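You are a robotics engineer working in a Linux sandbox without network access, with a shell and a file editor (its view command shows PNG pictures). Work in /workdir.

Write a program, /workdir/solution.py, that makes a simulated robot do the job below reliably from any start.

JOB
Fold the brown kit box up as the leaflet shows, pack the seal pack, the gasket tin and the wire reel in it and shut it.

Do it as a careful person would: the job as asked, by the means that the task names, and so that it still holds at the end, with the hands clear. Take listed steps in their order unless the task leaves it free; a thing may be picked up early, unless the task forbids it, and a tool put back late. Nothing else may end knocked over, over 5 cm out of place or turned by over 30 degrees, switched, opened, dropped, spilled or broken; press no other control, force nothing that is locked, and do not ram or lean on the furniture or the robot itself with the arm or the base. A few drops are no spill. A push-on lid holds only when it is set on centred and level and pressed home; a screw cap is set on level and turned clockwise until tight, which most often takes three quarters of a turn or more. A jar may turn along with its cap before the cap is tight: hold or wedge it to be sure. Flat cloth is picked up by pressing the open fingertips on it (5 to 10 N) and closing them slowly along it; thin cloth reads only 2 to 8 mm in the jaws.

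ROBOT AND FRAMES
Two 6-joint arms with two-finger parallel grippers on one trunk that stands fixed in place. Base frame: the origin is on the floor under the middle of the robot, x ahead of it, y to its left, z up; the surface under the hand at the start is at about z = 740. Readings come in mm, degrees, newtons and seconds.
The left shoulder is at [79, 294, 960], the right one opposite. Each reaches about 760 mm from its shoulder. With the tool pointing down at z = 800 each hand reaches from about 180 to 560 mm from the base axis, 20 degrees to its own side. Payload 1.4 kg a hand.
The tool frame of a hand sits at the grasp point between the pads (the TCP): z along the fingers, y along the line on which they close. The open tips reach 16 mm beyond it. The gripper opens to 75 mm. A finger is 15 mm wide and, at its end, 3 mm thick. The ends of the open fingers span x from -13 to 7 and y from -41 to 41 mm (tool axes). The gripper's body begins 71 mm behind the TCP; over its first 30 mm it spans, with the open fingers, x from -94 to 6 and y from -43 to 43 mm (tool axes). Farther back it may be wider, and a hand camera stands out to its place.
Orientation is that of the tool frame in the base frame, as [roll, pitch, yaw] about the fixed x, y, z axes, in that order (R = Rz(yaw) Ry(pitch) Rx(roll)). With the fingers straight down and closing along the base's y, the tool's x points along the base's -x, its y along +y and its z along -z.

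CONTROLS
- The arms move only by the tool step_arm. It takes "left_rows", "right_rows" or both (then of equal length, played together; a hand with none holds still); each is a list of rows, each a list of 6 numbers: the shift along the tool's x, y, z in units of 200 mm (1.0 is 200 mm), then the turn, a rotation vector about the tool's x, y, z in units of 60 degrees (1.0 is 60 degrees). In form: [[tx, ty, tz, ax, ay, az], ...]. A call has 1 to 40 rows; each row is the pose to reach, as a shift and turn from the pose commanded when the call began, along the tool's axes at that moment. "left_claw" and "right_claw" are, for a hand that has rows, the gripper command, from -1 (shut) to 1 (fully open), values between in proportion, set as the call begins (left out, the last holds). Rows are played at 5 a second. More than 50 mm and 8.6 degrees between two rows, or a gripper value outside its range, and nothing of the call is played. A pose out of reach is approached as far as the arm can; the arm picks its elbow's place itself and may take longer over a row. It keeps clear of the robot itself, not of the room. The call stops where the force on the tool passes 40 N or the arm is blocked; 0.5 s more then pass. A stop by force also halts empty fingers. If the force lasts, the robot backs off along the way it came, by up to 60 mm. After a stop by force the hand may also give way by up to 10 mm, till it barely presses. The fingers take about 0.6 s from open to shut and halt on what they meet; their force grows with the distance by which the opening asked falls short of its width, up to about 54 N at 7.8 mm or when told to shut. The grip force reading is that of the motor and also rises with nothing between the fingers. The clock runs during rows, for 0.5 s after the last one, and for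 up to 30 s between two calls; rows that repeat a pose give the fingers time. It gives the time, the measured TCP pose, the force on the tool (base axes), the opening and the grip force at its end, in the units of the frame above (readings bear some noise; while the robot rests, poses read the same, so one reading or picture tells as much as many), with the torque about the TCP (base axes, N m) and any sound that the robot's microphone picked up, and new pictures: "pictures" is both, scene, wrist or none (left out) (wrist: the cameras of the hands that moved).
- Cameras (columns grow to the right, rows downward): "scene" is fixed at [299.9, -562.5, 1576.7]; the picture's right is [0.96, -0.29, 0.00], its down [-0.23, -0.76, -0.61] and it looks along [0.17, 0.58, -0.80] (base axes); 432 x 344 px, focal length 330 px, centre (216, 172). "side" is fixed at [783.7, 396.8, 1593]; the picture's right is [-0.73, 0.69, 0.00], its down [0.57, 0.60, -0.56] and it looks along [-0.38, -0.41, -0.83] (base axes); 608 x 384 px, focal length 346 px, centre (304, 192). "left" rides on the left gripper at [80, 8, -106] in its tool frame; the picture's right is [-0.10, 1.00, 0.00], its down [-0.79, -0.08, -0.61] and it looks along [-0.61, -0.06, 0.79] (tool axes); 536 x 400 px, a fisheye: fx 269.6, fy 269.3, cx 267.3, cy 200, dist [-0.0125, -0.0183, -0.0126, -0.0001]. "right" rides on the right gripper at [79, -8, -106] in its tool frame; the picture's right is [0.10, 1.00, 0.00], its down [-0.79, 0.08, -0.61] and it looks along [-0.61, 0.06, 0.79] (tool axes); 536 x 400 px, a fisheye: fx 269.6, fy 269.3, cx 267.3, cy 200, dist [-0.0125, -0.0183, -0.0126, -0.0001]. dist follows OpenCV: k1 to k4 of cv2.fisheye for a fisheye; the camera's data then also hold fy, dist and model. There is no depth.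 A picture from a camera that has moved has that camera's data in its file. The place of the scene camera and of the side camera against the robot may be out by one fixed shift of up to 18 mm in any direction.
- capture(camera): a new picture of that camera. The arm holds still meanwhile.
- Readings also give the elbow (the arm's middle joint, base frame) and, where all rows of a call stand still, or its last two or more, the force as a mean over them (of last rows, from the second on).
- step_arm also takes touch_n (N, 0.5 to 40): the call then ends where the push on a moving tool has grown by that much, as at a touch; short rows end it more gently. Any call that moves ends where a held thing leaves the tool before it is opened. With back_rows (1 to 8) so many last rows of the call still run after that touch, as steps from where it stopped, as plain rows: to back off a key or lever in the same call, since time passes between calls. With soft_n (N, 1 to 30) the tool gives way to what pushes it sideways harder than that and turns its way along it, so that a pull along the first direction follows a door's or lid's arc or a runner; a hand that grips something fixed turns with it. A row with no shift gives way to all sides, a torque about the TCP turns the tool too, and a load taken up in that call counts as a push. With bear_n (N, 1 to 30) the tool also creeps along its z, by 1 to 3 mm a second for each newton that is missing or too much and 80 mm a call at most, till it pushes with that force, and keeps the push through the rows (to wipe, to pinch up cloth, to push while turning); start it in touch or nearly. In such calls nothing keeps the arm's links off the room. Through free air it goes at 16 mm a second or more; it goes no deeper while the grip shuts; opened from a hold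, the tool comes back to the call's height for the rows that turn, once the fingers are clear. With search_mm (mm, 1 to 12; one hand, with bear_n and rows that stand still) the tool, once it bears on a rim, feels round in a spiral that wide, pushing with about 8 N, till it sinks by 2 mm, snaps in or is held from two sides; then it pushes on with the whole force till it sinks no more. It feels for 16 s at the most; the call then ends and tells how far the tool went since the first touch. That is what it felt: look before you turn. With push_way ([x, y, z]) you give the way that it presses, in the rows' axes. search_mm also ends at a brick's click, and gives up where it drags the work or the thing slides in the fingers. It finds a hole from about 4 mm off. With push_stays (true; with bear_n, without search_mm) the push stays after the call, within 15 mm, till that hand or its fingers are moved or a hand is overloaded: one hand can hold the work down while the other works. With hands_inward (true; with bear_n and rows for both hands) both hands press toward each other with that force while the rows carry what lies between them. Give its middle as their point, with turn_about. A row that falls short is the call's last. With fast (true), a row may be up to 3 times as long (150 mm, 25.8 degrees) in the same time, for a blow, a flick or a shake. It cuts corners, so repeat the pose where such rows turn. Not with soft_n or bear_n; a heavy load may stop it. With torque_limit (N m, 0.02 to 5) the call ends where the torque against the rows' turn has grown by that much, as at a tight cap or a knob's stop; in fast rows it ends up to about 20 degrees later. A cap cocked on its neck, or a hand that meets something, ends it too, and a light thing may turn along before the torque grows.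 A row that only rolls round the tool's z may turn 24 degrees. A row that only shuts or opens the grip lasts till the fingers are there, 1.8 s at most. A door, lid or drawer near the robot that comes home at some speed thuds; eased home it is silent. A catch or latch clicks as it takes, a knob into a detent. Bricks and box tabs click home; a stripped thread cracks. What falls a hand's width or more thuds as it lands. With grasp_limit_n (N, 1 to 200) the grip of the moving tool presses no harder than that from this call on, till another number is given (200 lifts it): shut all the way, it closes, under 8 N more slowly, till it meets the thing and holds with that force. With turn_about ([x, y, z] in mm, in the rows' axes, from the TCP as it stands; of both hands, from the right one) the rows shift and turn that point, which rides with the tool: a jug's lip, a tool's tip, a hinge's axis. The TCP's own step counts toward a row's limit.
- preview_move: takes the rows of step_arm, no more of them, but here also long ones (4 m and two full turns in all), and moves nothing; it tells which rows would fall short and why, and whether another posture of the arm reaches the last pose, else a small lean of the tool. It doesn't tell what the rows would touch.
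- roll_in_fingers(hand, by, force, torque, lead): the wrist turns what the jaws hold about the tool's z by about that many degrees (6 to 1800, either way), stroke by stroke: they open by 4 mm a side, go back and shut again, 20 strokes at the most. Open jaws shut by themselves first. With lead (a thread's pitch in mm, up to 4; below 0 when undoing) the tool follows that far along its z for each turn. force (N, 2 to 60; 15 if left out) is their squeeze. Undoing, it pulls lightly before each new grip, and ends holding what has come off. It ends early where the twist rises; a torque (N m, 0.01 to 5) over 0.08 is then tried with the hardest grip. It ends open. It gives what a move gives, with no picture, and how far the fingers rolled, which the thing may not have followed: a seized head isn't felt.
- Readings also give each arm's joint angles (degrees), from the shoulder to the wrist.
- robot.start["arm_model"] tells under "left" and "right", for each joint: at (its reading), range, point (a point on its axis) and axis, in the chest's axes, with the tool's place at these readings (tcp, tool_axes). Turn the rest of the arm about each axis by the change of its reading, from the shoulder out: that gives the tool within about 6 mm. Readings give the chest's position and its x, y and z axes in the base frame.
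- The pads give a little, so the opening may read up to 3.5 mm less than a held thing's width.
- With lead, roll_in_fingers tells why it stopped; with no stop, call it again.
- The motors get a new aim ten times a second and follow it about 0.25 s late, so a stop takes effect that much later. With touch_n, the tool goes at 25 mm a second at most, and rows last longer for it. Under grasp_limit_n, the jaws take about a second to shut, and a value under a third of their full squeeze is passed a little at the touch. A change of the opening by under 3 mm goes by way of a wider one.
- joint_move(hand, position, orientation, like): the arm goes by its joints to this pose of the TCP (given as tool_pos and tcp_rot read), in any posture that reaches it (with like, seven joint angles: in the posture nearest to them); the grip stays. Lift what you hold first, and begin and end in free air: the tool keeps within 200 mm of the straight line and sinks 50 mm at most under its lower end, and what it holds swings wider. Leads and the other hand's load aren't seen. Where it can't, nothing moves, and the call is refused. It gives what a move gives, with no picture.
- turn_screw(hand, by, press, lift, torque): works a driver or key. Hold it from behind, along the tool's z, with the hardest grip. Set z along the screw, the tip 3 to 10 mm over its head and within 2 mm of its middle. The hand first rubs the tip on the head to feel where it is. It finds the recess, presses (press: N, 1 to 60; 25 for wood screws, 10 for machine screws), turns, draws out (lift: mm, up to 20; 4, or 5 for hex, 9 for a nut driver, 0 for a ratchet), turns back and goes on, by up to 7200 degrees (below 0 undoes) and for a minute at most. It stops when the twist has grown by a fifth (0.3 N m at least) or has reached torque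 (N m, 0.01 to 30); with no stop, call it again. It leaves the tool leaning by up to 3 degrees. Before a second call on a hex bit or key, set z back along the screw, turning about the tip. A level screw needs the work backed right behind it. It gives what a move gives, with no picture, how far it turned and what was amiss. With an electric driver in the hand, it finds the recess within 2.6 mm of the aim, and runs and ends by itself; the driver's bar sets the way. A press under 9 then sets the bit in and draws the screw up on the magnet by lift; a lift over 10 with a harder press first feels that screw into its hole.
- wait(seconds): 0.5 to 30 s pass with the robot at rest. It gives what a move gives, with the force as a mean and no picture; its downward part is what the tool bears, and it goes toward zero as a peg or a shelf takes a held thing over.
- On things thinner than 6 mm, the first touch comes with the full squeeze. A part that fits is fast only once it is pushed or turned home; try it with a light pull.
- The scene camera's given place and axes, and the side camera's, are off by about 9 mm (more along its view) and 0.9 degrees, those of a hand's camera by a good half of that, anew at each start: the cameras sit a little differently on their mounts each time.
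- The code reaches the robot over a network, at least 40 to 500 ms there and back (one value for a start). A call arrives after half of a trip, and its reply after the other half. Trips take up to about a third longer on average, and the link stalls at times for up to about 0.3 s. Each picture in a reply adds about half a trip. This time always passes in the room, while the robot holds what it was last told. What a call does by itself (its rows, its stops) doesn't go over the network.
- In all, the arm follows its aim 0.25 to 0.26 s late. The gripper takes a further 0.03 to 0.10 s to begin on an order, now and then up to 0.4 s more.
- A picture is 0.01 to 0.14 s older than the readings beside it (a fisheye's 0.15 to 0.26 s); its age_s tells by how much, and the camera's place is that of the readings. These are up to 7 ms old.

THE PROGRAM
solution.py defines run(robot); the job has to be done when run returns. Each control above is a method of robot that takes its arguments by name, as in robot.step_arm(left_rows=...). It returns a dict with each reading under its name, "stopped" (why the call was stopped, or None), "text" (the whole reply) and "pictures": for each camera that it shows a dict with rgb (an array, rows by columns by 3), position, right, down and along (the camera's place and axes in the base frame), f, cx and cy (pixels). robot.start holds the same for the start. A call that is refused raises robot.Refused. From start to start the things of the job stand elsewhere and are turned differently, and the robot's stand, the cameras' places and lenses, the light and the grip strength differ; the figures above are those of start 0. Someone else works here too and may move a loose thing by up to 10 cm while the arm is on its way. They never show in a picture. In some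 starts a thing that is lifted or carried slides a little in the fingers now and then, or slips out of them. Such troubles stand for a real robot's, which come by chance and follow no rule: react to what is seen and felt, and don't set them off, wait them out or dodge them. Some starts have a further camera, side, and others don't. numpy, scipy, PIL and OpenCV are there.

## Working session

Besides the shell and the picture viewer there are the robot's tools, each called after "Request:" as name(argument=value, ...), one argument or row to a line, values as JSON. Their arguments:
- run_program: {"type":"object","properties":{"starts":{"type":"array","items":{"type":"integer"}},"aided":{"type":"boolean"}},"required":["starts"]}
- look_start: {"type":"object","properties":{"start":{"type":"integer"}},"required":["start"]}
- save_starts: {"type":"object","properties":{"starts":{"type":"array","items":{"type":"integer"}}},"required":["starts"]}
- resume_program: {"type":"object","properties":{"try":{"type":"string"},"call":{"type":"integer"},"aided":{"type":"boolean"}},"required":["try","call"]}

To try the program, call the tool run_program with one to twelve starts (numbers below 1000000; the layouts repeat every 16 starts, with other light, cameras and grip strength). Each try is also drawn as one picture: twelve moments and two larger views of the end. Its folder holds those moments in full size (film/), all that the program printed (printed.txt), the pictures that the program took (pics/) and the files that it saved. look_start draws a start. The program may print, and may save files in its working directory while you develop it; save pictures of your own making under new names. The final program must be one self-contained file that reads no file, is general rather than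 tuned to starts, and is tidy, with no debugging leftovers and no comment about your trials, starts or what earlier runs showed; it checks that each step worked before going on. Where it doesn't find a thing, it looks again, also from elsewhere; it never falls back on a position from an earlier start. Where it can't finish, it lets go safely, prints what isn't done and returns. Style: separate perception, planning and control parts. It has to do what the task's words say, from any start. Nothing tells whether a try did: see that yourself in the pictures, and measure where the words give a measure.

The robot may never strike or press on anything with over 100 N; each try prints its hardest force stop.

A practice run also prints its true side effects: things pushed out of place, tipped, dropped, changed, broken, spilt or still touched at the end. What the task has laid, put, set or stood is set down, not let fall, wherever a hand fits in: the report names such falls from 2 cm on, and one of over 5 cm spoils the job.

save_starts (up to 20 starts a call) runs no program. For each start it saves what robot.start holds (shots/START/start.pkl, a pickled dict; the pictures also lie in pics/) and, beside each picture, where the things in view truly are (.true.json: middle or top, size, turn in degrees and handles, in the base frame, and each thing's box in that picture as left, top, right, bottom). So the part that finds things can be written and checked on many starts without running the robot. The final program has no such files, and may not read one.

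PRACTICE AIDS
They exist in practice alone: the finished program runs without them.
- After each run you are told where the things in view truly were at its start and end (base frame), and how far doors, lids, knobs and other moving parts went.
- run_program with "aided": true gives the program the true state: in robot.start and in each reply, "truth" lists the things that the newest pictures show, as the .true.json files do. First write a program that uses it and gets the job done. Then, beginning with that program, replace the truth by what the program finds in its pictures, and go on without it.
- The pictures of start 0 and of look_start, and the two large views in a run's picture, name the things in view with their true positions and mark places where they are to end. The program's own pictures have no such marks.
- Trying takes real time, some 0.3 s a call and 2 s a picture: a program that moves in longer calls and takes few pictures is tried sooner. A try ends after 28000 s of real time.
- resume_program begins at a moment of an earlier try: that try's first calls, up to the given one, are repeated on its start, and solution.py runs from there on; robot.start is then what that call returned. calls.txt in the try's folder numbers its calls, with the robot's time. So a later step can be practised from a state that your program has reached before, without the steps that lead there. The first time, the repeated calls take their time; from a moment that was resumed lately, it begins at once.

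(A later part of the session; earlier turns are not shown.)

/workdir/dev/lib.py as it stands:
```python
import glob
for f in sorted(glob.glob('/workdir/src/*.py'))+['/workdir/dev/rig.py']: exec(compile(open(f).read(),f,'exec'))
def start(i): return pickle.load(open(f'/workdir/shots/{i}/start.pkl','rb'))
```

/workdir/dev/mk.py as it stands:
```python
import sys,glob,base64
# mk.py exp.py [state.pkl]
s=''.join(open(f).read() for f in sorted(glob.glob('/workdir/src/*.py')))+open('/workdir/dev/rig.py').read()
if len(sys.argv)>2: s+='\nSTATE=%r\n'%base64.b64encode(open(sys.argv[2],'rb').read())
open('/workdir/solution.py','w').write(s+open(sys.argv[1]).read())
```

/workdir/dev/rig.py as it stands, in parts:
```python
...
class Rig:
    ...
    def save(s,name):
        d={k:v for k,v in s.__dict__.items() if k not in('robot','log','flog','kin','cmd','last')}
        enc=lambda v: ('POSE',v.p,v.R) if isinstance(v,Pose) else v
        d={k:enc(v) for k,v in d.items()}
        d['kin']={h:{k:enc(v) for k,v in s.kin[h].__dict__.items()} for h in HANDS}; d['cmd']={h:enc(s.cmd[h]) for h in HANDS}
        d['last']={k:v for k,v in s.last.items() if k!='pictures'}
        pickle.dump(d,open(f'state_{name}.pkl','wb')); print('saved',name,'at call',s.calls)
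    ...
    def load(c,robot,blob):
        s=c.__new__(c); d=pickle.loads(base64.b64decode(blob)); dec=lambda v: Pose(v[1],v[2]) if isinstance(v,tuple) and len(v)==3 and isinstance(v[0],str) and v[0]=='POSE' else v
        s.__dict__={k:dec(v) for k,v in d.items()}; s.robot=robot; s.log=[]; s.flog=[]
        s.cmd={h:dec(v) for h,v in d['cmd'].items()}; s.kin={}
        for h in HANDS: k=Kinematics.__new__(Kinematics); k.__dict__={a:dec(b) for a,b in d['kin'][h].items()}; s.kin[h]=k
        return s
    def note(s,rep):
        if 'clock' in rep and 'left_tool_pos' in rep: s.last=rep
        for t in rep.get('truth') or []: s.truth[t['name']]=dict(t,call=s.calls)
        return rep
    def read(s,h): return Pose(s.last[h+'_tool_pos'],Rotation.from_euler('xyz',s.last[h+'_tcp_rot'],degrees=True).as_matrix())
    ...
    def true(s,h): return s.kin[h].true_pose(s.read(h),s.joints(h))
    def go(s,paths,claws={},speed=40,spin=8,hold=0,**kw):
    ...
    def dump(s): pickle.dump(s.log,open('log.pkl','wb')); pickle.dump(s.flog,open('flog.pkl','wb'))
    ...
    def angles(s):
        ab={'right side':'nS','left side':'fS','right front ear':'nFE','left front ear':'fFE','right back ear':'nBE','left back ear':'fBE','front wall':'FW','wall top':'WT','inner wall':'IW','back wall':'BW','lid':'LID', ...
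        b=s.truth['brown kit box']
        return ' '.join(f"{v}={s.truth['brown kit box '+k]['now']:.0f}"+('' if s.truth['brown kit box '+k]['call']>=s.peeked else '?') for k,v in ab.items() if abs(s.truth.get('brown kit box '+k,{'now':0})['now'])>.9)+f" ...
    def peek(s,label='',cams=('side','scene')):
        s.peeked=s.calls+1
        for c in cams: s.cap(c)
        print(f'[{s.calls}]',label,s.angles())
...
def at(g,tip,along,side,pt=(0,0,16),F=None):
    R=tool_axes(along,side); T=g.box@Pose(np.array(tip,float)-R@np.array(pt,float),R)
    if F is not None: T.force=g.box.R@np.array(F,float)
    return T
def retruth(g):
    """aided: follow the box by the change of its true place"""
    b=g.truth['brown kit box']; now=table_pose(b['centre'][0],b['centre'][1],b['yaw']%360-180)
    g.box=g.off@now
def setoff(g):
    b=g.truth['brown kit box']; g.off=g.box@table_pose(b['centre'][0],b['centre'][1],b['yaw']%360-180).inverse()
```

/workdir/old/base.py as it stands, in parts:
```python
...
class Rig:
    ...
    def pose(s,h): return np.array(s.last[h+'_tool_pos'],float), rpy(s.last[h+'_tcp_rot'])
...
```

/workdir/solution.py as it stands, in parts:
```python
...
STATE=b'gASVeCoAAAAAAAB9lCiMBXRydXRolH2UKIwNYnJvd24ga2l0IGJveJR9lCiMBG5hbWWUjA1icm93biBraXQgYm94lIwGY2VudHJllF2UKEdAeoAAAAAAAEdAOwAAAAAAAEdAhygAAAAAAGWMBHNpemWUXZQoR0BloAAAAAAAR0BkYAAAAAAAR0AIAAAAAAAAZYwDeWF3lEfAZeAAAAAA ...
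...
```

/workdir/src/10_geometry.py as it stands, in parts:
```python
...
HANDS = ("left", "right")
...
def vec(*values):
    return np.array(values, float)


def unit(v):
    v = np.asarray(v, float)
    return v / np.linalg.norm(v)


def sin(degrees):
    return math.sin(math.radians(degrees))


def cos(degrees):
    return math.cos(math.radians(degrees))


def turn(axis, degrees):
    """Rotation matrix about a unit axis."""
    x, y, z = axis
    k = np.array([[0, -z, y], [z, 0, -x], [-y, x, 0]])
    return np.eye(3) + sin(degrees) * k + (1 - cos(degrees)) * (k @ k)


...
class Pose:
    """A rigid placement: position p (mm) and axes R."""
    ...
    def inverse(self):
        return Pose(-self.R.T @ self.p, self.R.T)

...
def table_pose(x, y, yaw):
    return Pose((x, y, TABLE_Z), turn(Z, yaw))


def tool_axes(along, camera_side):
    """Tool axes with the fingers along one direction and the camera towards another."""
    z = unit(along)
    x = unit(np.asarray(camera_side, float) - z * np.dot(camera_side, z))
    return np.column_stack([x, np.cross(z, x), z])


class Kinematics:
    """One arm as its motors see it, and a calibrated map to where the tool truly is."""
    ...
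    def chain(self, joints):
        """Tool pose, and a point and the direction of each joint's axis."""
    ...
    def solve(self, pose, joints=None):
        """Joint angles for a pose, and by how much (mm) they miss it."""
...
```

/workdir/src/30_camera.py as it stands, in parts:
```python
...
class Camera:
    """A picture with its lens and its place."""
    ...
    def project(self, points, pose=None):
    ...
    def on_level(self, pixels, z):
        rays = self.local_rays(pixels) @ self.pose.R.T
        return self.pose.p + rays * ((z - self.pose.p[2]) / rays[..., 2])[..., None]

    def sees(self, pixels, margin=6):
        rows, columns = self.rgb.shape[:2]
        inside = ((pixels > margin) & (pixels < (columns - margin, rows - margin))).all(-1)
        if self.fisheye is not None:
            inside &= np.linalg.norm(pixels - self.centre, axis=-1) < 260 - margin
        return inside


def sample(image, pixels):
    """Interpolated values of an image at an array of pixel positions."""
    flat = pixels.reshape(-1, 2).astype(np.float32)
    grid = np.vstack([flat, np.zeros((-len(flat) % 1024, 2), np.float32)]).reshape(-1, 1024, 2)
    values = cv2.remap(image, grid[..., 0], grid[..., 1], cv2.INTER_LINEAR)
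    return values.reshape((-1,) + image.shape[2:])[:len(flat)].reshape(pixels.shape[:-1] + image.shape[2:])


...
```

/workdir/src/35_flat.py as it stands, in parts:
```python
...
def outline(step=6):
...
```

View /workdir/v/a.png

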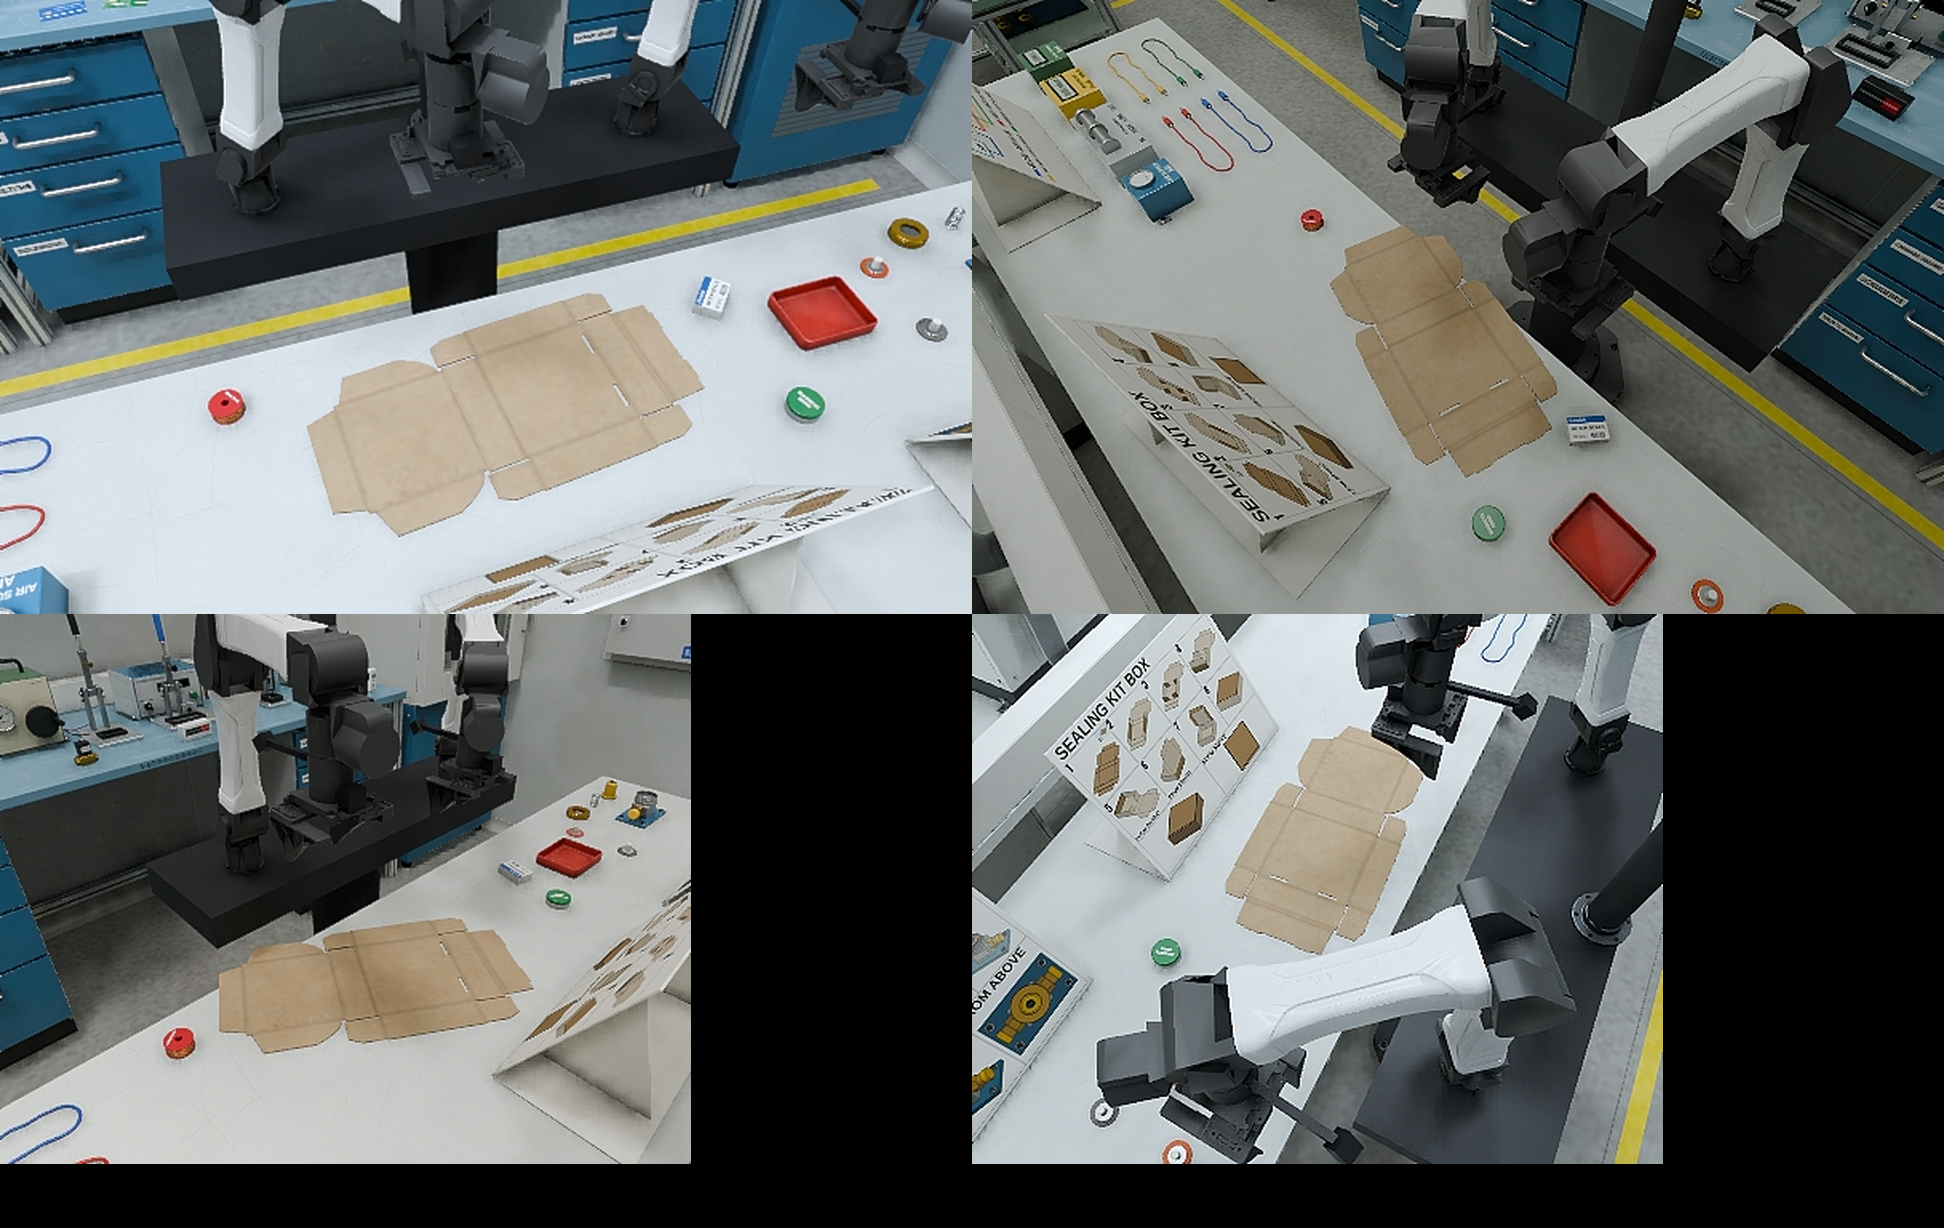

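```bash
cd /workdir && cat > /tmp/t.py <<'EOF'
exec(open('dev/lib.py').read())
from PIL import Image
s=start(12); c=Camera(s['pictures']['side'])
for z in (885,893,900): print(z,c.on_level(np.array([[167,268],[738,148],[161,160],[683,78]])/1.6,z))
for z in (820,833,845): print(z,c.on_level(np.array([[180,298],[733,182]])/1.6,z))
print([ (np.round(start(i)['chest position']).tolist()) for i in range(16)])
k=Kinematics(s,'left'); T=k.tool.inverse(); print(T(k.points).round(1))
def spheres(w):
    S=[(x,y,-86,17) for x in(-79,-44,-9) for y in(-28,0,28)]+[(-44,0,-118,31),(-44,0,-145,31)]+[(x,0,z,9) for x,z in((0,-150),(20,-143),(40,-136),(60,-128))]+[(86,0,-114,17)]
    for sg in(-1,1):
        for h,r in((3,3),(10,4),(20,5),(32,6),(46,7),(62,9),(78,10)):
            S+=[(6-r,sg*(w/2+r*.8),16-h,r),(min(6-r,r-.9*h),sg*(w/2+r*.8),16-h,r)]
    return np.array(S,float)
ims=[]
for i,cam,h in((12,'scene','right'),(12,'scene','left'),(3,'scene','right'),(12,'side','right'),(0,'side','left'),(3,'scene','left')):
    s=start(i); c=Camera(s['pictures'][cam]); k=Kinematics(s,h); S=spheres(75); P=k.tool(S[:,:3]); r=S[:,3]
    im=cv2.resize((255*(c.rgb/255)**.5).astype(np.uint8),None,fx=4,fy=4,interpolation=cv2.INTER_CUBIC)
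    P=np.vstack([P,k.points[2:]]); r=np.r_[r,40,40,36,30]
    uv=c.project(P)*4+1.5; d=(P-c.pose.p)@c.pose.R[:,2]
    for p,rr in zip(uv,r/d*c.focal[0]*4): cv2.circle(im,tuple(p.astype(int)),int(rr),(255,0,0),1)
    m=(c.project(k.tool((0,0,-100)))*4).astype(int); im=cv2.copyMakeBorder(im,600,600,600,600,0); ims.append(im[m[1]+300:m[1]+900,m[0]+300:m[0]+900])
Image.fromarray(np.vstack([np.hstack(ims[:3]),np.hstack(ims[3:])])).save('v/a.png')
EOF
python3 /tmp/t.py
```

```text
885 [[ 190.8 -413.6  885. ]
 [ 200.3  412.5  885. ]
 [ -42.6 -410.7  885. ]
 [   3.6  425.4  885. ]]
893 [[ 199.7 -411.6  893. ]
 [ 209.1  405.1  893. ]
 [ -31.  -408.7  893. ]
 [  14.6  417.7  893. ]]
900 [[ 207.5 -409.9  900. ]
 [ 216.8  398.5  900. ]
 [ -20.9 -407.   900. ]
 [  24.3  411.   900. ]]
820 [[ 182.8 -416.1  820. ]
 [ 203.   420.5  820. ]]
833 [[ 196.2 -413.1  833. ]
 [ 216.   409.2  833. ]]
845 [[ 208.5 -410.3  845. ]
 [ 228.   398.8  845. ]]
[[-0.0, -0.0, 960.0], [0.0, -0.0, 960.0], [-0.0, -0.0, 960.0], [0.0, -0.0, 960.0], [-0.0, 0.0, 960.0], [-0.0, 0.0, 960.0], [0.0, -0.0, 960.0], [-0.0, 0.0, 960.0], [-0.0, -0.0, 960.0], [0.0, -0.0, 960.0], [-0.0, 0.0, 960.0], [0.0, -0.0, 960.0], [-0.0, -0.0, 960.0], [0.0, 0.0, 960.0], [-0.0, 0.0, 960.0], [-0.0, 0.0, 960.0]]
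[[ 181.6 -187.1   62.8]
 [ 166.1 -173.8   22.1]
 [ 152.2 -158.6 -241.1]
 [ -43.4    0.7 -240.3]
 [ -74.6   25.  -166.4]
 [ -43.9   -0.  -131.1]]
```

View /workdir/v/a.png

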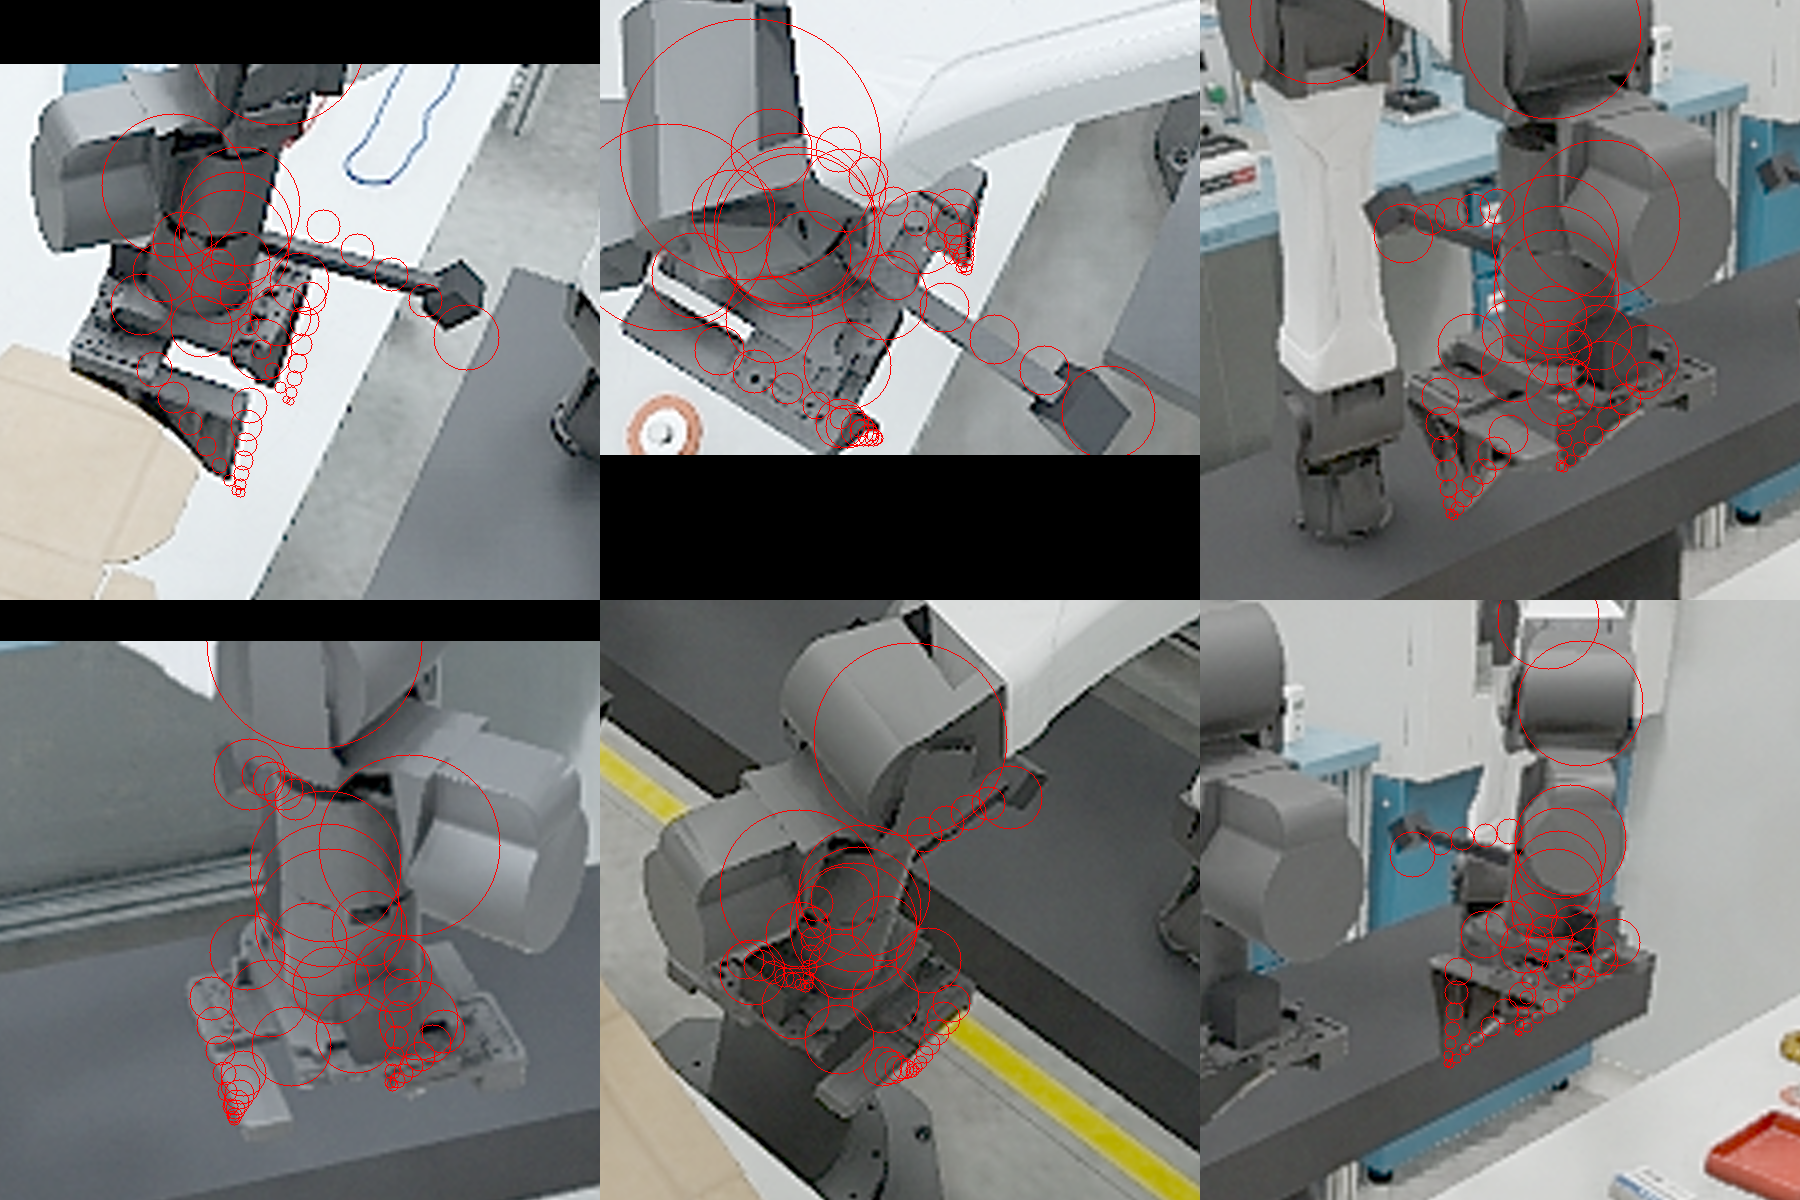

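```bash
cd /workdir
cat > /tmp/t.py <<'EOF'
import json,glob,numpy as np
for i in range(16):
    T={}
    for f in glob.glob(f'shots/{i}/pics/*.true.json'):
        d=json.load(open(f))
        for t in (d if isinstance(d,list) else d.get('things',d)): T[t['name']]=t
    b=T['brown kit box']; s=f"{i:2d} box {b['centre'][0]:.0f},{b['centre'][1]:.0f},{b['yaw']%360-180:.0f} |"
    for n,t in sorted(T.items(),key=lambda kv:-kv[1].get('centre',[0,0])[1]):
        if 'kit box' in n or 'centre' not in t or abs(t['centre'][1]-b['centre'][1]+60)>620: continue
        s+=f" {n[:9]} {t['centre'][0]:.0f},{t['centre'][1]:.0f};"
    print(s)
EOF
python3 /tmp/t.py
cat > /tmp/t.py <<'EOF'
exec(open('dev/lib.py').read())
from PIL import Image
ims=[]
for i in range(16):
    s=start(i); xs,ys=np.meshgrid(np.arange(800,150,-2.5),np.arange(750,-850,-2.5),indexing='ij'); P=np.stack([xs,ys,xs*0+740],-1)
    out=np.zeros(P.shape,np.float32)
    for cam in('scene','side'):
        if cam not in s['pictures']: continue
        c=Camera(s['pictures'][cam]); uv=c.project(P); im=sample(c.rgb,uv); ok=c.sees(uv,1)
        im*=200/np.percentile(im[ok].mean(-1),85); better=ok&(im.mean(-1)>out.mean(-1)); out[better]=im[better]
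    im=out.clip(0,255).astype(np.uint8).copy()
    for x in(290,560): cv2.line(im,(0,int((800-x)/2.5)),(640,int((800-x)/2.5)),(255,0,255),1)
    for y in(227,-283): cv2.line(im,(int((750-y)/2.5),0),(int((750-y)/2.5),300),(255,0,255),1)
    cv2.putText(im,str(i),(5,20),0,.7,(255,255,0),2); ims.append(im)
ims+=[ims[0]*0]*2
Image.fromarray(np.vstack([np.hstack(ims[i:i+3]) for i in range(0,18,3)])).save('v/a.png')
EOF
python3 /tmp/t.py
```

```text
 0 box 478,70,-14 | seal pack 410,310; gasket ti 625,303; wire reel 470,-361;
 1 box 488,-76,-4 | scrap tra 530,385; seal pack 503,232; gasket ti 624,199; wire reel 545,-496;
 2 box 366,74,-22 | seal pack 246,334; gasket ti 487,304; wire reel 268,-343;
 3 box 386,-195,-31 | seal pack 330,199; gasket ti 448,172; wire reel 262,-565;
 4 box 385,93,11 | seal pack 265,358; gasket ti 521,286; wire reel 289,-296;
 5 box 474,-52,-23 | scrap tra 530,385; seal pack 512,242; gasket ti 400,180; wire reel 448,-413;
 6 box 422,-48,13 | gasket ti 499,295; seal pack 295,268; wire reel 388,-380;
 7 box 448,60,20 | scrap tra 430,485; seal pack 352,328; gasket ti 470,310; wire reel 490,-326;
 8 box 412,-82,6 | seal pack 423,163; gasket ti 561,121; wire reel 429,-482;
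 9 box 459,9,-8 | seal pack 366,333; gasket ti 537,332; wire reel 438,-338;
10 box 475,85,18 | seal pack 419,399; gasket ti 545,319; wire reel 525,-344;
11 box 325,-53,20 | gasket ti 443,264; seal pack 272,235; wire reel 350,-468;
12 box 424,27,5 | diaphragm 370,575; torn diap 500,575; scrap tra 430,435; gasket ti 560,323; seal pack 353,302; wire reel 328,-395;
13 box 422,47,-14 | seal pack 370,352; gasket ti 512,305; wire reel 478,-500;
14 box 472,-63,-23 | gasket ti 431,255; seal pack 557,231; wire reel 315,-421;
15 box 343,107,-15 | gasket ti 515,379; seal pack 313,372; wire reel 254,-435;
```

View /workdir/v/a.png

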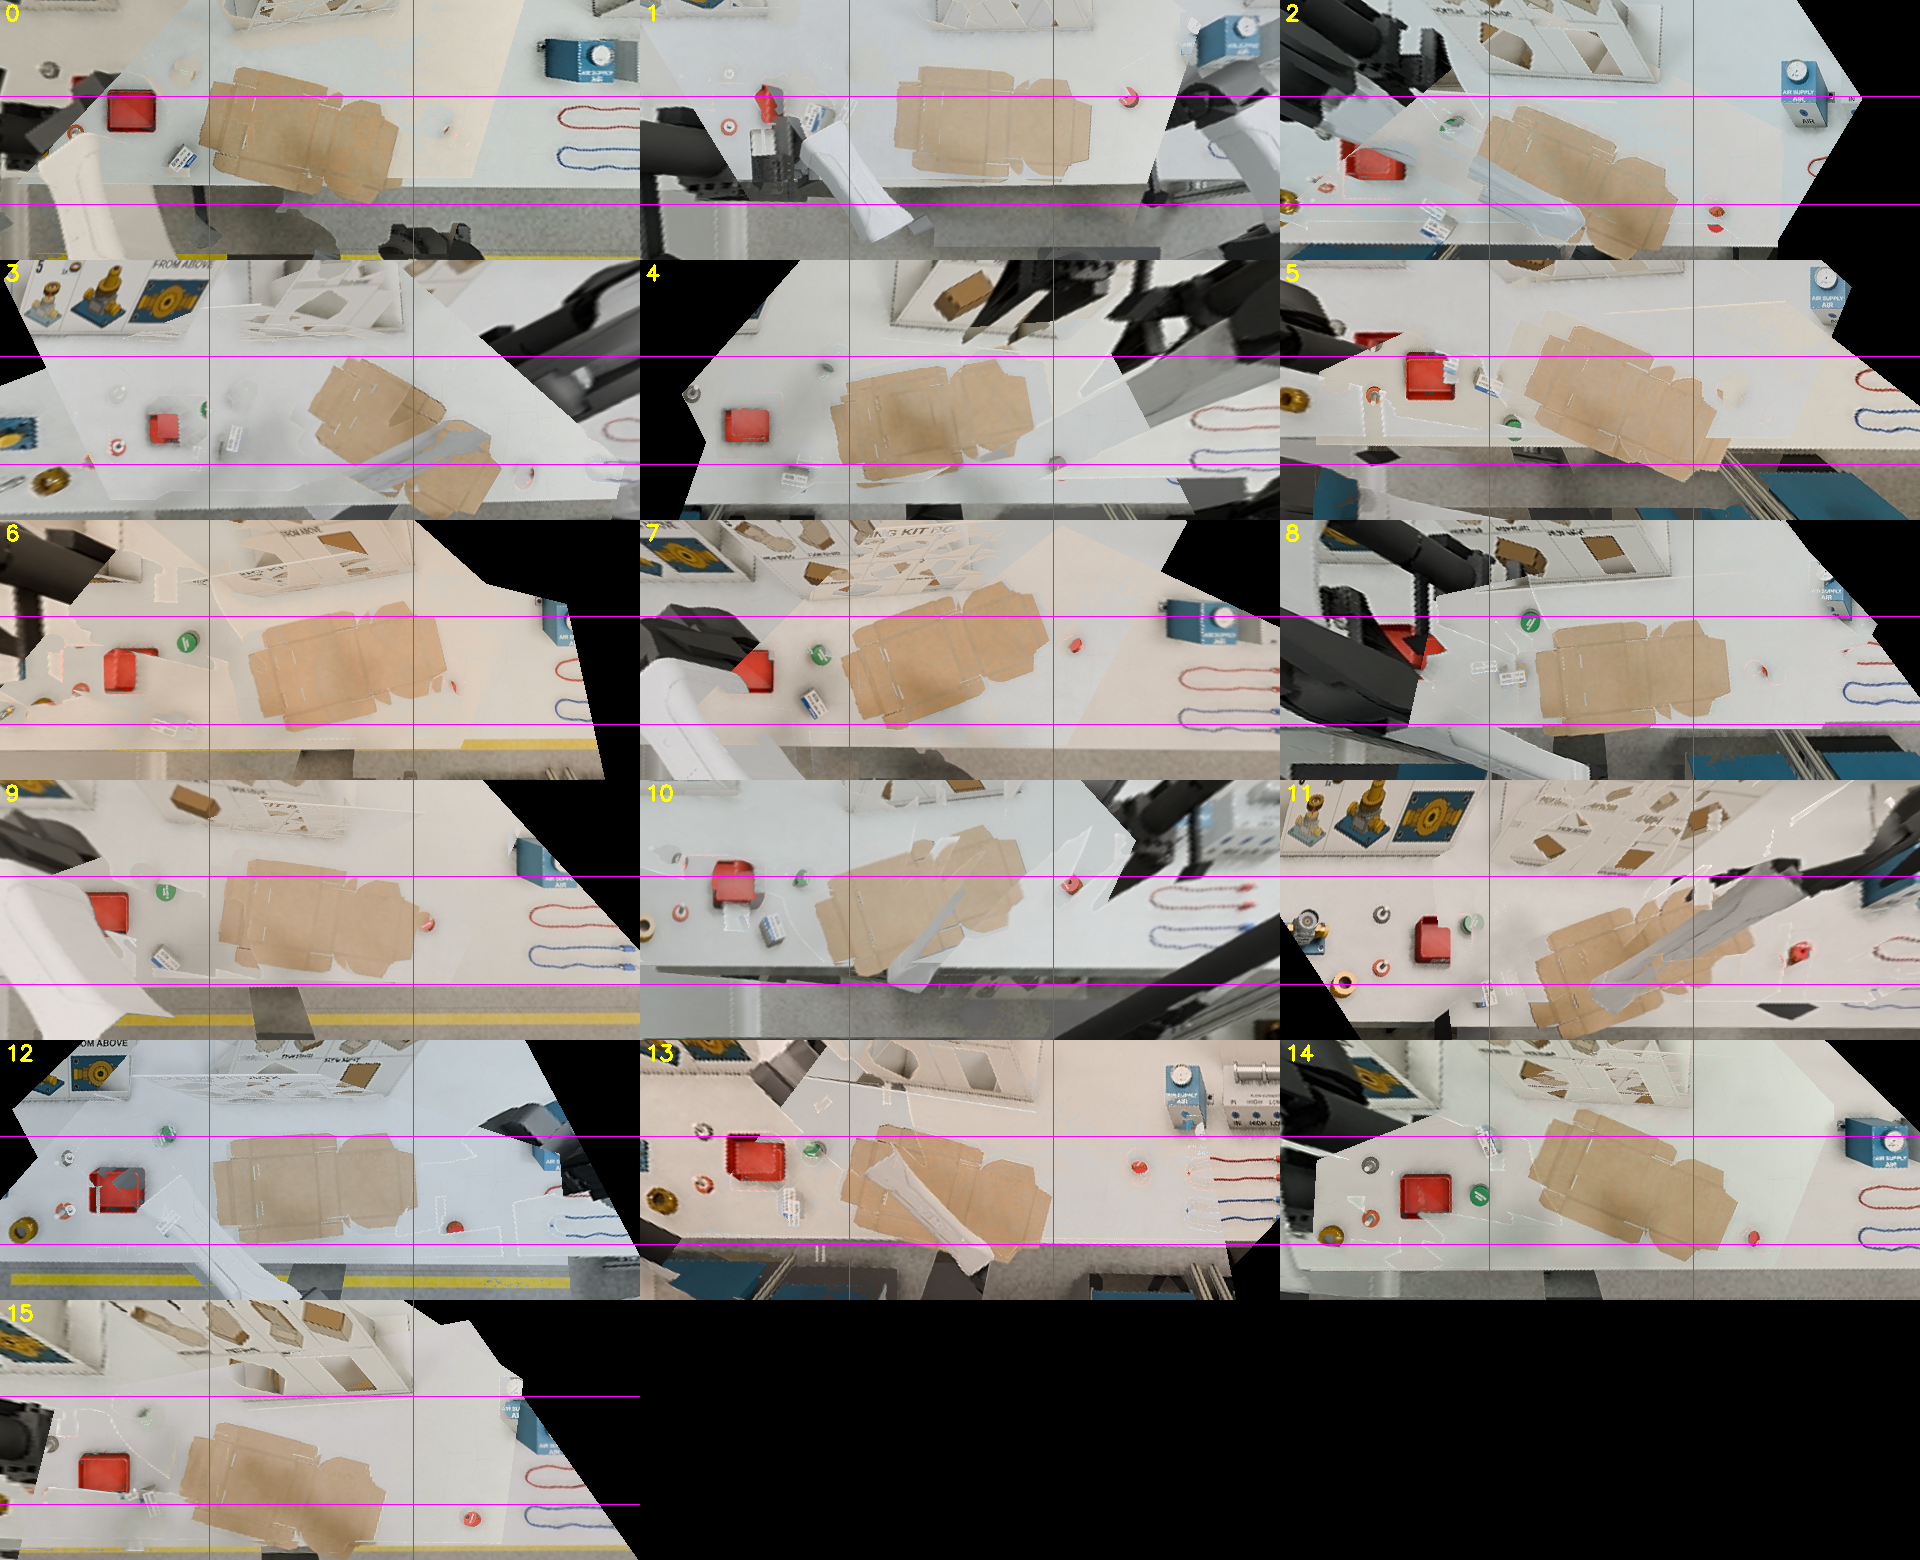

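```bash
cd /workdir
cat > src/20_box.py <<'EOF'
# ---------------------------------------------------------------- the box

# Box frame: origin on the table under the middle of the base; u away from the robot, v from the lid to the front wall.
CARD = 3.0
NEAR, FAR = -1, 1
FRONT, BACK = 1, -1


class Panel:
    """A stiff piece of the blank: its outline when flat, and the crease that joins it to its parent."""

    def __init__(self, parent, outline, crease=(0, 0), outward=(0, 1)):
        self.parent = parent
        self.outline = np.array([(u, v, CARD / 2) for u, v in outline])
        self.crease = vec(*crease, CARD / 2)
        self.outward = vec(*outward, 0)
        self.axis = np.cross(self.outward, Z)

    def fold(self, angle):
        R = turn(self.axis, angle)
        return Pose(self.crease - R @ self.crease, R)


def mirrored(half):
    return half + [(-u, v) for u, v in reversed(half)]


def side(s):
    return "near side" if s == NEAR else "far side"


def ear(s, t):
    return ("near " if s == NEAR else "far ") + ("front ear" if t == FRONT else "back ear")


def wing(s):
    return "near wing" if s == NEAR else "far wing"


def make_panels():
    panels = {
        "base": Panel(None, mirrored([(86.5, -81.5), (86.5, 81.5)])),
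        "front wall": Panel("base", mirrored([(86.5, 81.5), (86.5, 130.4)]), (0, 81.5), (0, 1)),
        "wall top": Panel("front wall", mirrored([(84.5, 130.4), (84.5, 137.4)]), (0, 130.4), (0, 1)),
        "inner wall": Panel("wall top", mirrored([(83.5, 137.4), (80.5, 184.5), (65, 184.5), (64, 187.3), (30, 187.3),
                                                  (29, 184.5)]), (0, 137.4), (0, 1)),
        "back wall": Panel("base", mirrored([(86.5, -130.5), (86.5, -81.5)]), (0, -81.5), (0, -1)),
        "lid": Panel("back wall", mirrored([(82, -283.5), (82, -130.5)]), (0, -130.5), (0, -1)),
        "flap": Panel("lid", mirrored([(64, -323.5), (77, -283.5)]), (0, -283.5), (0, -1)),
    }
    for s in (NEAR, FAR):
        def on_side(points):
            return [(s * u, v) for u, v in points][::s]
        panels[side(s)] = Panel("base", on_side([(86.5, -78.2), (135.5, -78.2), (135.5, 78.2), (86.5, 78.2)]),
                                (s * 86.5, 0), (s, 0))
        panels[ear(s, FRONT)] = Panel(side(s), on_side([(89, 78.2), (133.5, 78.2), (133.5, 117.5), (123, 137.3),
                                                        (89, 137.3)]), (0, 78.2), (0, 1))
        panels[ear(s, BACK)] = Panel(side(s), on_side([(89, -135.5), (123, -135.5), (133.3, -114), (133.3, -78.2),
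                                                       (89, -78.2)]), (0, -78.2), (0, -1))
        panels[wing(s)] = Panel("lid", on_side([(82, -275.8), (121.7, -260.7), (121.7, -183.5), (112.5, -164.7),
                                                (103.5, -151.9), (94.7, -143.6), (82, -137.2)]), (s * 82, 0), (s, 0))
    return panels


PANELS = make_panels()


def panel_pose(name, angles):
    """Takes points of the flat blank to where they are in the box frame at these crease angles."""
    panel = PANELS[name]
    if panel.parent is None:
        return Pose()
    return panel_pose(panel.parent, angles) @ panel.fold(angles.get(name, 0))


EOF
cat > dev/audit.py <<'EOF'
from scipy.spatial import cKDTree
def _hull(a,b,za,zb,n=7):
    # a,b: (x0,x1,y0,y1) at za, zb
    P=[]
    for t in np.linspace(0,1,n):
        x0,x1,y0,y1=np.array(a)*(1-t)+np.array(b)*t; z=za*(1-t)+zb*t
        for x in np.linspace(x0,x1,max(2,int((x1-x0)/9)+1)):
            for y in np.linspace(y0,y1,max(2,int(abs(y1-y0)/9)+1)): P.append((x,y,z))
    return np.array(P)
def _cyl(p,q,r):
    a=unit(q-p); e=unit(np.cross(a,[.3,.5,.8])); f=np.cross(a,e)
    return np.array([p+(q-p)*t+r*(cos(k)*e+sin(k)*f) for t in np.linspace(0,1,int(np.linalg.norm(q-p)/14)+2) for k in range(0,360,30)]+[p,q])
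def hand_parts(w):
    D={}
    for sg,n in((1,'f+'),(-1,'f-')):
        D[n]=_hull((-1,6,sg*w/2,sg*(w/2+3)),(-62,6,sg*w/2,sg*(w/2+20)),16,-55,15)
    D['plate']=np.vstack([_hull((-94,6,sg*(w/2-5),sg*(w/2+24)),(-94,6,sg*(w/2-5),sg*(w/2+24)),-56,-72,2) for sg in(1,-1)])
    D['body']=np.vstack([_hull((-94,6,-43,43),(-94,6,-43,43),-71,-101,3),_cyl(vec(-44,0,-101),vec(-44,0,-195),30)])
    D['cam']=np.vstack([_hull((66,98,-20,20),(66,98,-20,20),-100,-134,3),_cyl(vec(-15,0,-125),vec(70,0,-120),7)])
    return D
def arm_parts(kin,T,w,q=None):
    q,miss=kin.solve(T,q); _,pts,ax=kin.chain(q); D={k:T(v) for k,v in hand_parts(w).items()}
    c=T((-44,0,-166)); a=ax[4]*np.sign(ax[4]@(pts[4]-c))
    D['j5']=_cyl(c+a*30,c+a*92,33); D['j4']=_cyl(pts[3]-ax[3]*35,pts[3]+ax[3]*35,38); D['fore']=_cyl(pts[2],pts[3],36)
    return D,q,miss
def panel_dist(P,name,angles):
    L=panel_pose(name,angles).inverse()(P); o=PANELS[name].outline[:,:2]; e=np.roll(o,-1,0)-o
    d=L[:,None,:2]-o; t=np.clip((d*e).sum(-1)/(e*e).sum(-1),0,1); dd=np.linalg.norm(d-t[...,None]*e,axis=-1).min(1)
    y=d[...,1]; y2=np.roll(y,-1,1); cr=((y>0)!=(y2>0))&((d[...,0]-y/np.where(e[:,1]==0,1e-9,e[:,1])*e[:,0])<0); dd[cr.sum(1)%2==1]=0
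    return np.hypot(dd,L[:,2]-1.5)-1.5
def audit(kin,box,state,angles={},skip=()):
    """state: {hand:(true pose,width)} -> list of (clearance, what)"""
    out=[];A={}
    for h,(T,w) in state.items():
        D,q,miss=arm_parts(kin[h],T,w); A[h]=D; lim=kin[h].limits; m=np.minimum(q-lim[:,0],lim[:,1]-q)
        out.append((-miss if miss>1 else m.min()*2,f'{h[0]}:J{m.argmin()+1}'))
        for n,P in D.items():
            if n[:2] not in('f+','f-'): out.append((P[:,2].min()-740,f'{h[0]}:{n}/table'))
            d=np.maximum(np.maximum(P[:,0]-200,np.abs(P[:,1])-412),np.abs(P[:,2]-863)-30); out.append((d.min(),f'{h[0]}:{n}/slab'))
            if n in('plate','body','cam','j5') or (h+n) not in skip and h not in skip and n[0]=='f' and n!='fore':
                B=box.inverse()(P)
                for pn in PANELS:
                    if panel_pose(pn,angles)(PANELS[pn].outline)[:,2].max()>4 and (h+n+pn) not in skip: out.append((panel_dist(B,pn,angles).min(),f'{h[0]}:{n}/{pn}'))
    if len(A)==2:
        for n,P in A['left'].items():
            t=cKDTree(P)
            for n2,Q in A['right'].items(): out.append((t.query(Q)[0].min(),f'l:{n}/r:{n2}'))
    return sorted(out)
def worst(res,n=4):
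    best={}
    for r in res:
        for d,k in r: best[k]=min(best.get(k,1e9),d)
    return ' '.join(f'{k}={d:.0f}' for k,d in sorted(best.items(),key=lambda kv:kv[1])[:n])
def grip(tip,along,camera,pt=(0,0,16)):
    R=tool_axes(along,camera); return Pose(np.array(tip,float)-R@np.array(pt,float),R)
EOF
cat > dev/lib.py <<'EOF'
import glob
for f in sorted(glob.glob('/workdir/src/*.py'))+['/workdir/dev/rig.py','/workdir/dev/audit.py']: exec(compile(open(f).read(),f,'exec'))
def start(i): return pickle.load(open(f'/workdir/shots/{i}/start.pkl','rb'))
KIN={h:Kinematics(start(12),h) for h in HANDS}; BOX=table_pose(430,20,0)
def chk(label,states,n=4,skip=(),box=None):
    B=box or BOX
    print(label,worst([audit(KIN,B,{h:(B@T,w) for h,(T,w) in st.items()},ang,skip) for st,ang in states],n))
EOF
cat > /tmp/t.py <<'EOF'
exec(open('dev/lib.py').read())
hold=(grip((0,-45,3),(.15,.6,-1),(-1,0,0),(3,0,16)),0)
chk('hold',[({'right':hold},{})])
for s in (-1,1):
  for e in (35,45):
    for psi in (-15,0,15,30):
      for top in (45,):
        st=[]
        for a in (0,top/2,top):
            ang={ear(s,1):e,side(s):a}; T=panel_pose(ear(s,1),ang)@grip((s*116,104,1.5),(sin(psi),-cos(psi),0),(-1,0,0),(3,0,16))
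            st.append(({'left':(T,3),'right':hold},ang))
        chk(f's{s} e{e} psi{psi} top{top}',st,skip=['left'])
EOF
python3 /tmp/t.py
```

```text
hold r:plate/table=52 r:body/table=55 r:cam/table=81 r:cam/slab=117
s-1 e35 psi-15 top45 l:J4=-77 l:j5/table=-58 l:body/table=-50 l:plate/table=-43
s-1 e35 psi0 top45 l:body/table=-25 l:plate/table=-21 l:j5/table=-11 l:cam/slab=19
s-1 e35 psi15 top45 l:cam/slab=-9 l:body/table=2 l:plate/table=3 l:j4/slab=33
s-1 e35 psi30 top45 l:j4/slab=-12 l:cam/slab=-12 l:fore/slab=14 l:body/slab=23
s-1 e45 psi-15 top45 l:J4=-95 l:body/table=-39 l:plate/table=-35 l:j5/table=-34
s-1 e45 psi0 top45 l:body/table=-11 l:plate/table=-10 l:j5/table=10 l:cam/slab=19
s-1 e45 psi15 top45 l:cam/slab=-17 l:plate/table=17 l:body/table=18 l:plate/near front ear=37
s-1 e45 psi30 top45 l:cam/slab=-10 l:j4/slab=9 l:body/slab=23 l:J3=25
s1 e35 psi-15 top45 l:J4=-55 l:body/table=15 l:plate/table=21 l:cam/table=33
s1 e35 psi0 top45 l:cam/table=1 l:body/table=31 l:plate/table=37 l:plate/far front ear=37
s1 e35 psi15 top45 l:cam/table=-29 l:body/table=24 l:plate/table=31 l:plate/far front ear=34
s1 e35 psi30 top45 l:cam/table=-57 l:J4=-56 l:body/table=5 l:plate/table=15
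s1 e45 psi-15 top45 l:J4=-50 l:body/table=31 l:plate/table=33 l:plate/far front ear=37
s1 e45 psi0 top45 l:cam/table=16 l:plate/far front ear=37 r:plate/far back ear=41 r:body/far back ear=45
s1 e45 psi15 top45 l:cam/table=-17 l:plate/far front ear=34 l:body/table=37 r:plate/far back ear=41
s1 e45 psi30 top45 l:cam/table=-47 l:J4=-34 l:body/table=18 l:plate/table=26
```

```bash
cd /workdir
cat > /tmp/t.py <<'EOF'
exec(open('dev/lib.py').read())
def chk2(label,states,n=4,skip=()):
    print(label,worst([audit(KIN,BOX@B,{h:(BOX@T,w) for h,(T,w) in st.items()},ang,skip) for st,ang,B in states],n))
print('step1')
for al in ((.1,-.4,-1),(.2,-.4,-1),(.3,-.3,-1)):
  for rl in (.25,.45):
    st=[]
    for a in (0,25,45):
        B=PANELS['far side'].fold(a).inverse()
        st.append(({'left':(grip((100,45,3),al,(0,1,0),(3,0,16)),0),'right':(grip(B((-135.5,-30,1)),(.2,rl,-1),(0,-1,0),(3,37.5,16)),75)},{'far side':a},B))
    chk2(f'{al} {rl}',st,skip=['leftf+','leftf-','rightf+'])
print('far sweep')
for al in ((0,-.4,-1),(-.2,-.5,-1),(-.3,-.6,-1),(0,-.6,-1)):
  for w in (75,30):
    st=[]
    for a,p in ((25,(131,2)),(60,(110,20)),(90,(88,35)),(130,(62,30)),(157,(52,17))):
        st.append(({'left':(grip((p[0],45,p[1]),al,(0,1,0),(3,w/2,16)),w),'right':(grip((-20,-45,3),(.15,.6,-1),(-1,0,0),(3,0,16)),0)},{'far side':a},Pose()))
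    chk2(f'{al} {w}',st,skip=['leftf+','rightf+','rightf-'])
print(grip((0,0,0),(0,0,-1),(0,1,0)).R,grip((0,0,0),(0,0,-1),(0,-1,0)).R)
EOF
python3 /tmp/t.py
```

```text
step1
(0.1, -0.4, -1) 0.25 l:j4/r:plate=17 l:fore/r:plate=19 l:fore/r:body=29 l:j4/r:body=37
(0.1, -0.4, -1) 0.45 l:fore/r:plate=32 l:j4/r:plate=33 l:fore/r:body=47 r:plate/slab=47
(0.2, -0.4, -1) 0.25 l:fore/r:plate=10 l:j4/r:plate=14 l:fore/r:body=20 l:j4/r:body=21
(0.2, -0.4, -1) 0.45 l:j4/r:plate=27 l:fore/r:plate=27 l:j4/r:body=40 l:fore/r:body=41
(0.3, -0.3, -1) 0.25 l:fore/r:plate=3 l:fore/r:body=4 l:j4/r:plate=6 l:j4/r:body=6
(0.3, -0.3, -1) 0.45 l:j4/r:plate=10 l:fore/r:plate=10 l:j4/r:body=19 l:fore/r:body=26
far sweep
(0, -0.4, -1) 75 r:plate/far back ear=23 l:f-/far side=29 r:body/far back ear=30 r:plate/far side=31
(0, -0.4, -1) 30 l:f-/far side=-1 r:plate/far back ear=23 l:f-/far front ear=24 r:body/far back ear=30
(-0.2, -0.5, -1) 75 l:J4=-3 r:plate/far back ear=23 r:body/far back ear=30 l:f-/far side=31
(-0.2, -0.5, -1) 30 l:J4=-25 l:f-/far side=-1 r:plate/far back ear=23 l:f-/far front ear=24
(-0.3, -0.6, -1) 75 l:J4=-18 r:plate/far back ear=23 r:body/far back ear=30 r:plate/far side=31
(-0.3, -0.6, -1) 30 l:J4=-43 l:f-/far side=-1 r:plate/far back ear=23 l:f-/far front ear=23
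(0, -0.6, -1) 75 r:plate/far back ear=23 l:f-/far side=29 r:body/far back ear=30 r:plate/far side=31
(0, -0.6, -1) 30 l:f-/far side=-1 l:f-/far front ear=20 r:plate/far back ear=23 r:body/far back ear=30
[[ 0.  1.  0.]
 [ 1. -0.  0.]
 [ 0.  0. -1.]] [[ 0. -1.  0.]
 [-1. -0.  0.]
 [ 0. -0. -1.]]
```

```bash
cd /workdir && cat >> dev/rig.py <<'EOF'
def pause(g,s): g.calls+=1; g.note(g.robot.wait(seconds=s))
def tru(g,n): return g.truth['brown kit box '+n]['now']
EOF
cat > dev/e.py <<'EOF'
def run(robot):
    g=Rig.load(robot,STATE); C=(3,0,16); setoff(g)
    L=lambda p,F=None: at(g,p,(.12,-.42,-1),(0,1,0),C,F)
    w=50; pt=(5,w/2,16); H=(100,35,3); F=6
    R=lambda p,F=None: at(g,(p[0],-50,p[1]),(.2,0.45,-1),(0,-1,0),pt,F)
    g.go({'left':L((100,35,30)),'right':[R((-145,60)),R((-143,20))]},claws={'right':w})
    g.go({'left':[L(H),L(H,(0,0,-18))],'right':[R((-141,0)),R((-140,0),(0,0,-3))]},speed=6,hold=1)
    g.go({'right':R((-136,0),(F,0,-3)),'left':L(H,(-F*.3,0,-18))},speed=8,hold=1); print(g.st('right',pt))
    arc=lambda t,f,n=1: R((86.5-222*cos(t),222*sin(t)),(f*cos(t)+n*sin(t),0,n*cos(t)-f*sin(t)))
    for ts in ((2,5,10,15),(20,25,30),(35,40,45,50)):
        g.go({'right':[arc(t,F if t<25 else 4.5) for t in ts]},speed=10); print(g.st('right',pt),end=' '); g.peek('',['side'])
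    pause(g,3)
    g.go({'right':[arc(t,3,0) for t in (45,35,25,15)]+[R((-160,55))]},speed=25); g.peek('off',['side'])
    g.go({'left':L((100,35,60))},speed=10); g.peek('free'); retruth(g)
    g.save('a')
    g.dump()
EOF
python3 dev/mk.py dev/e.py runs/004_start12/state_cal.pkl
```

```text
(no output)
```

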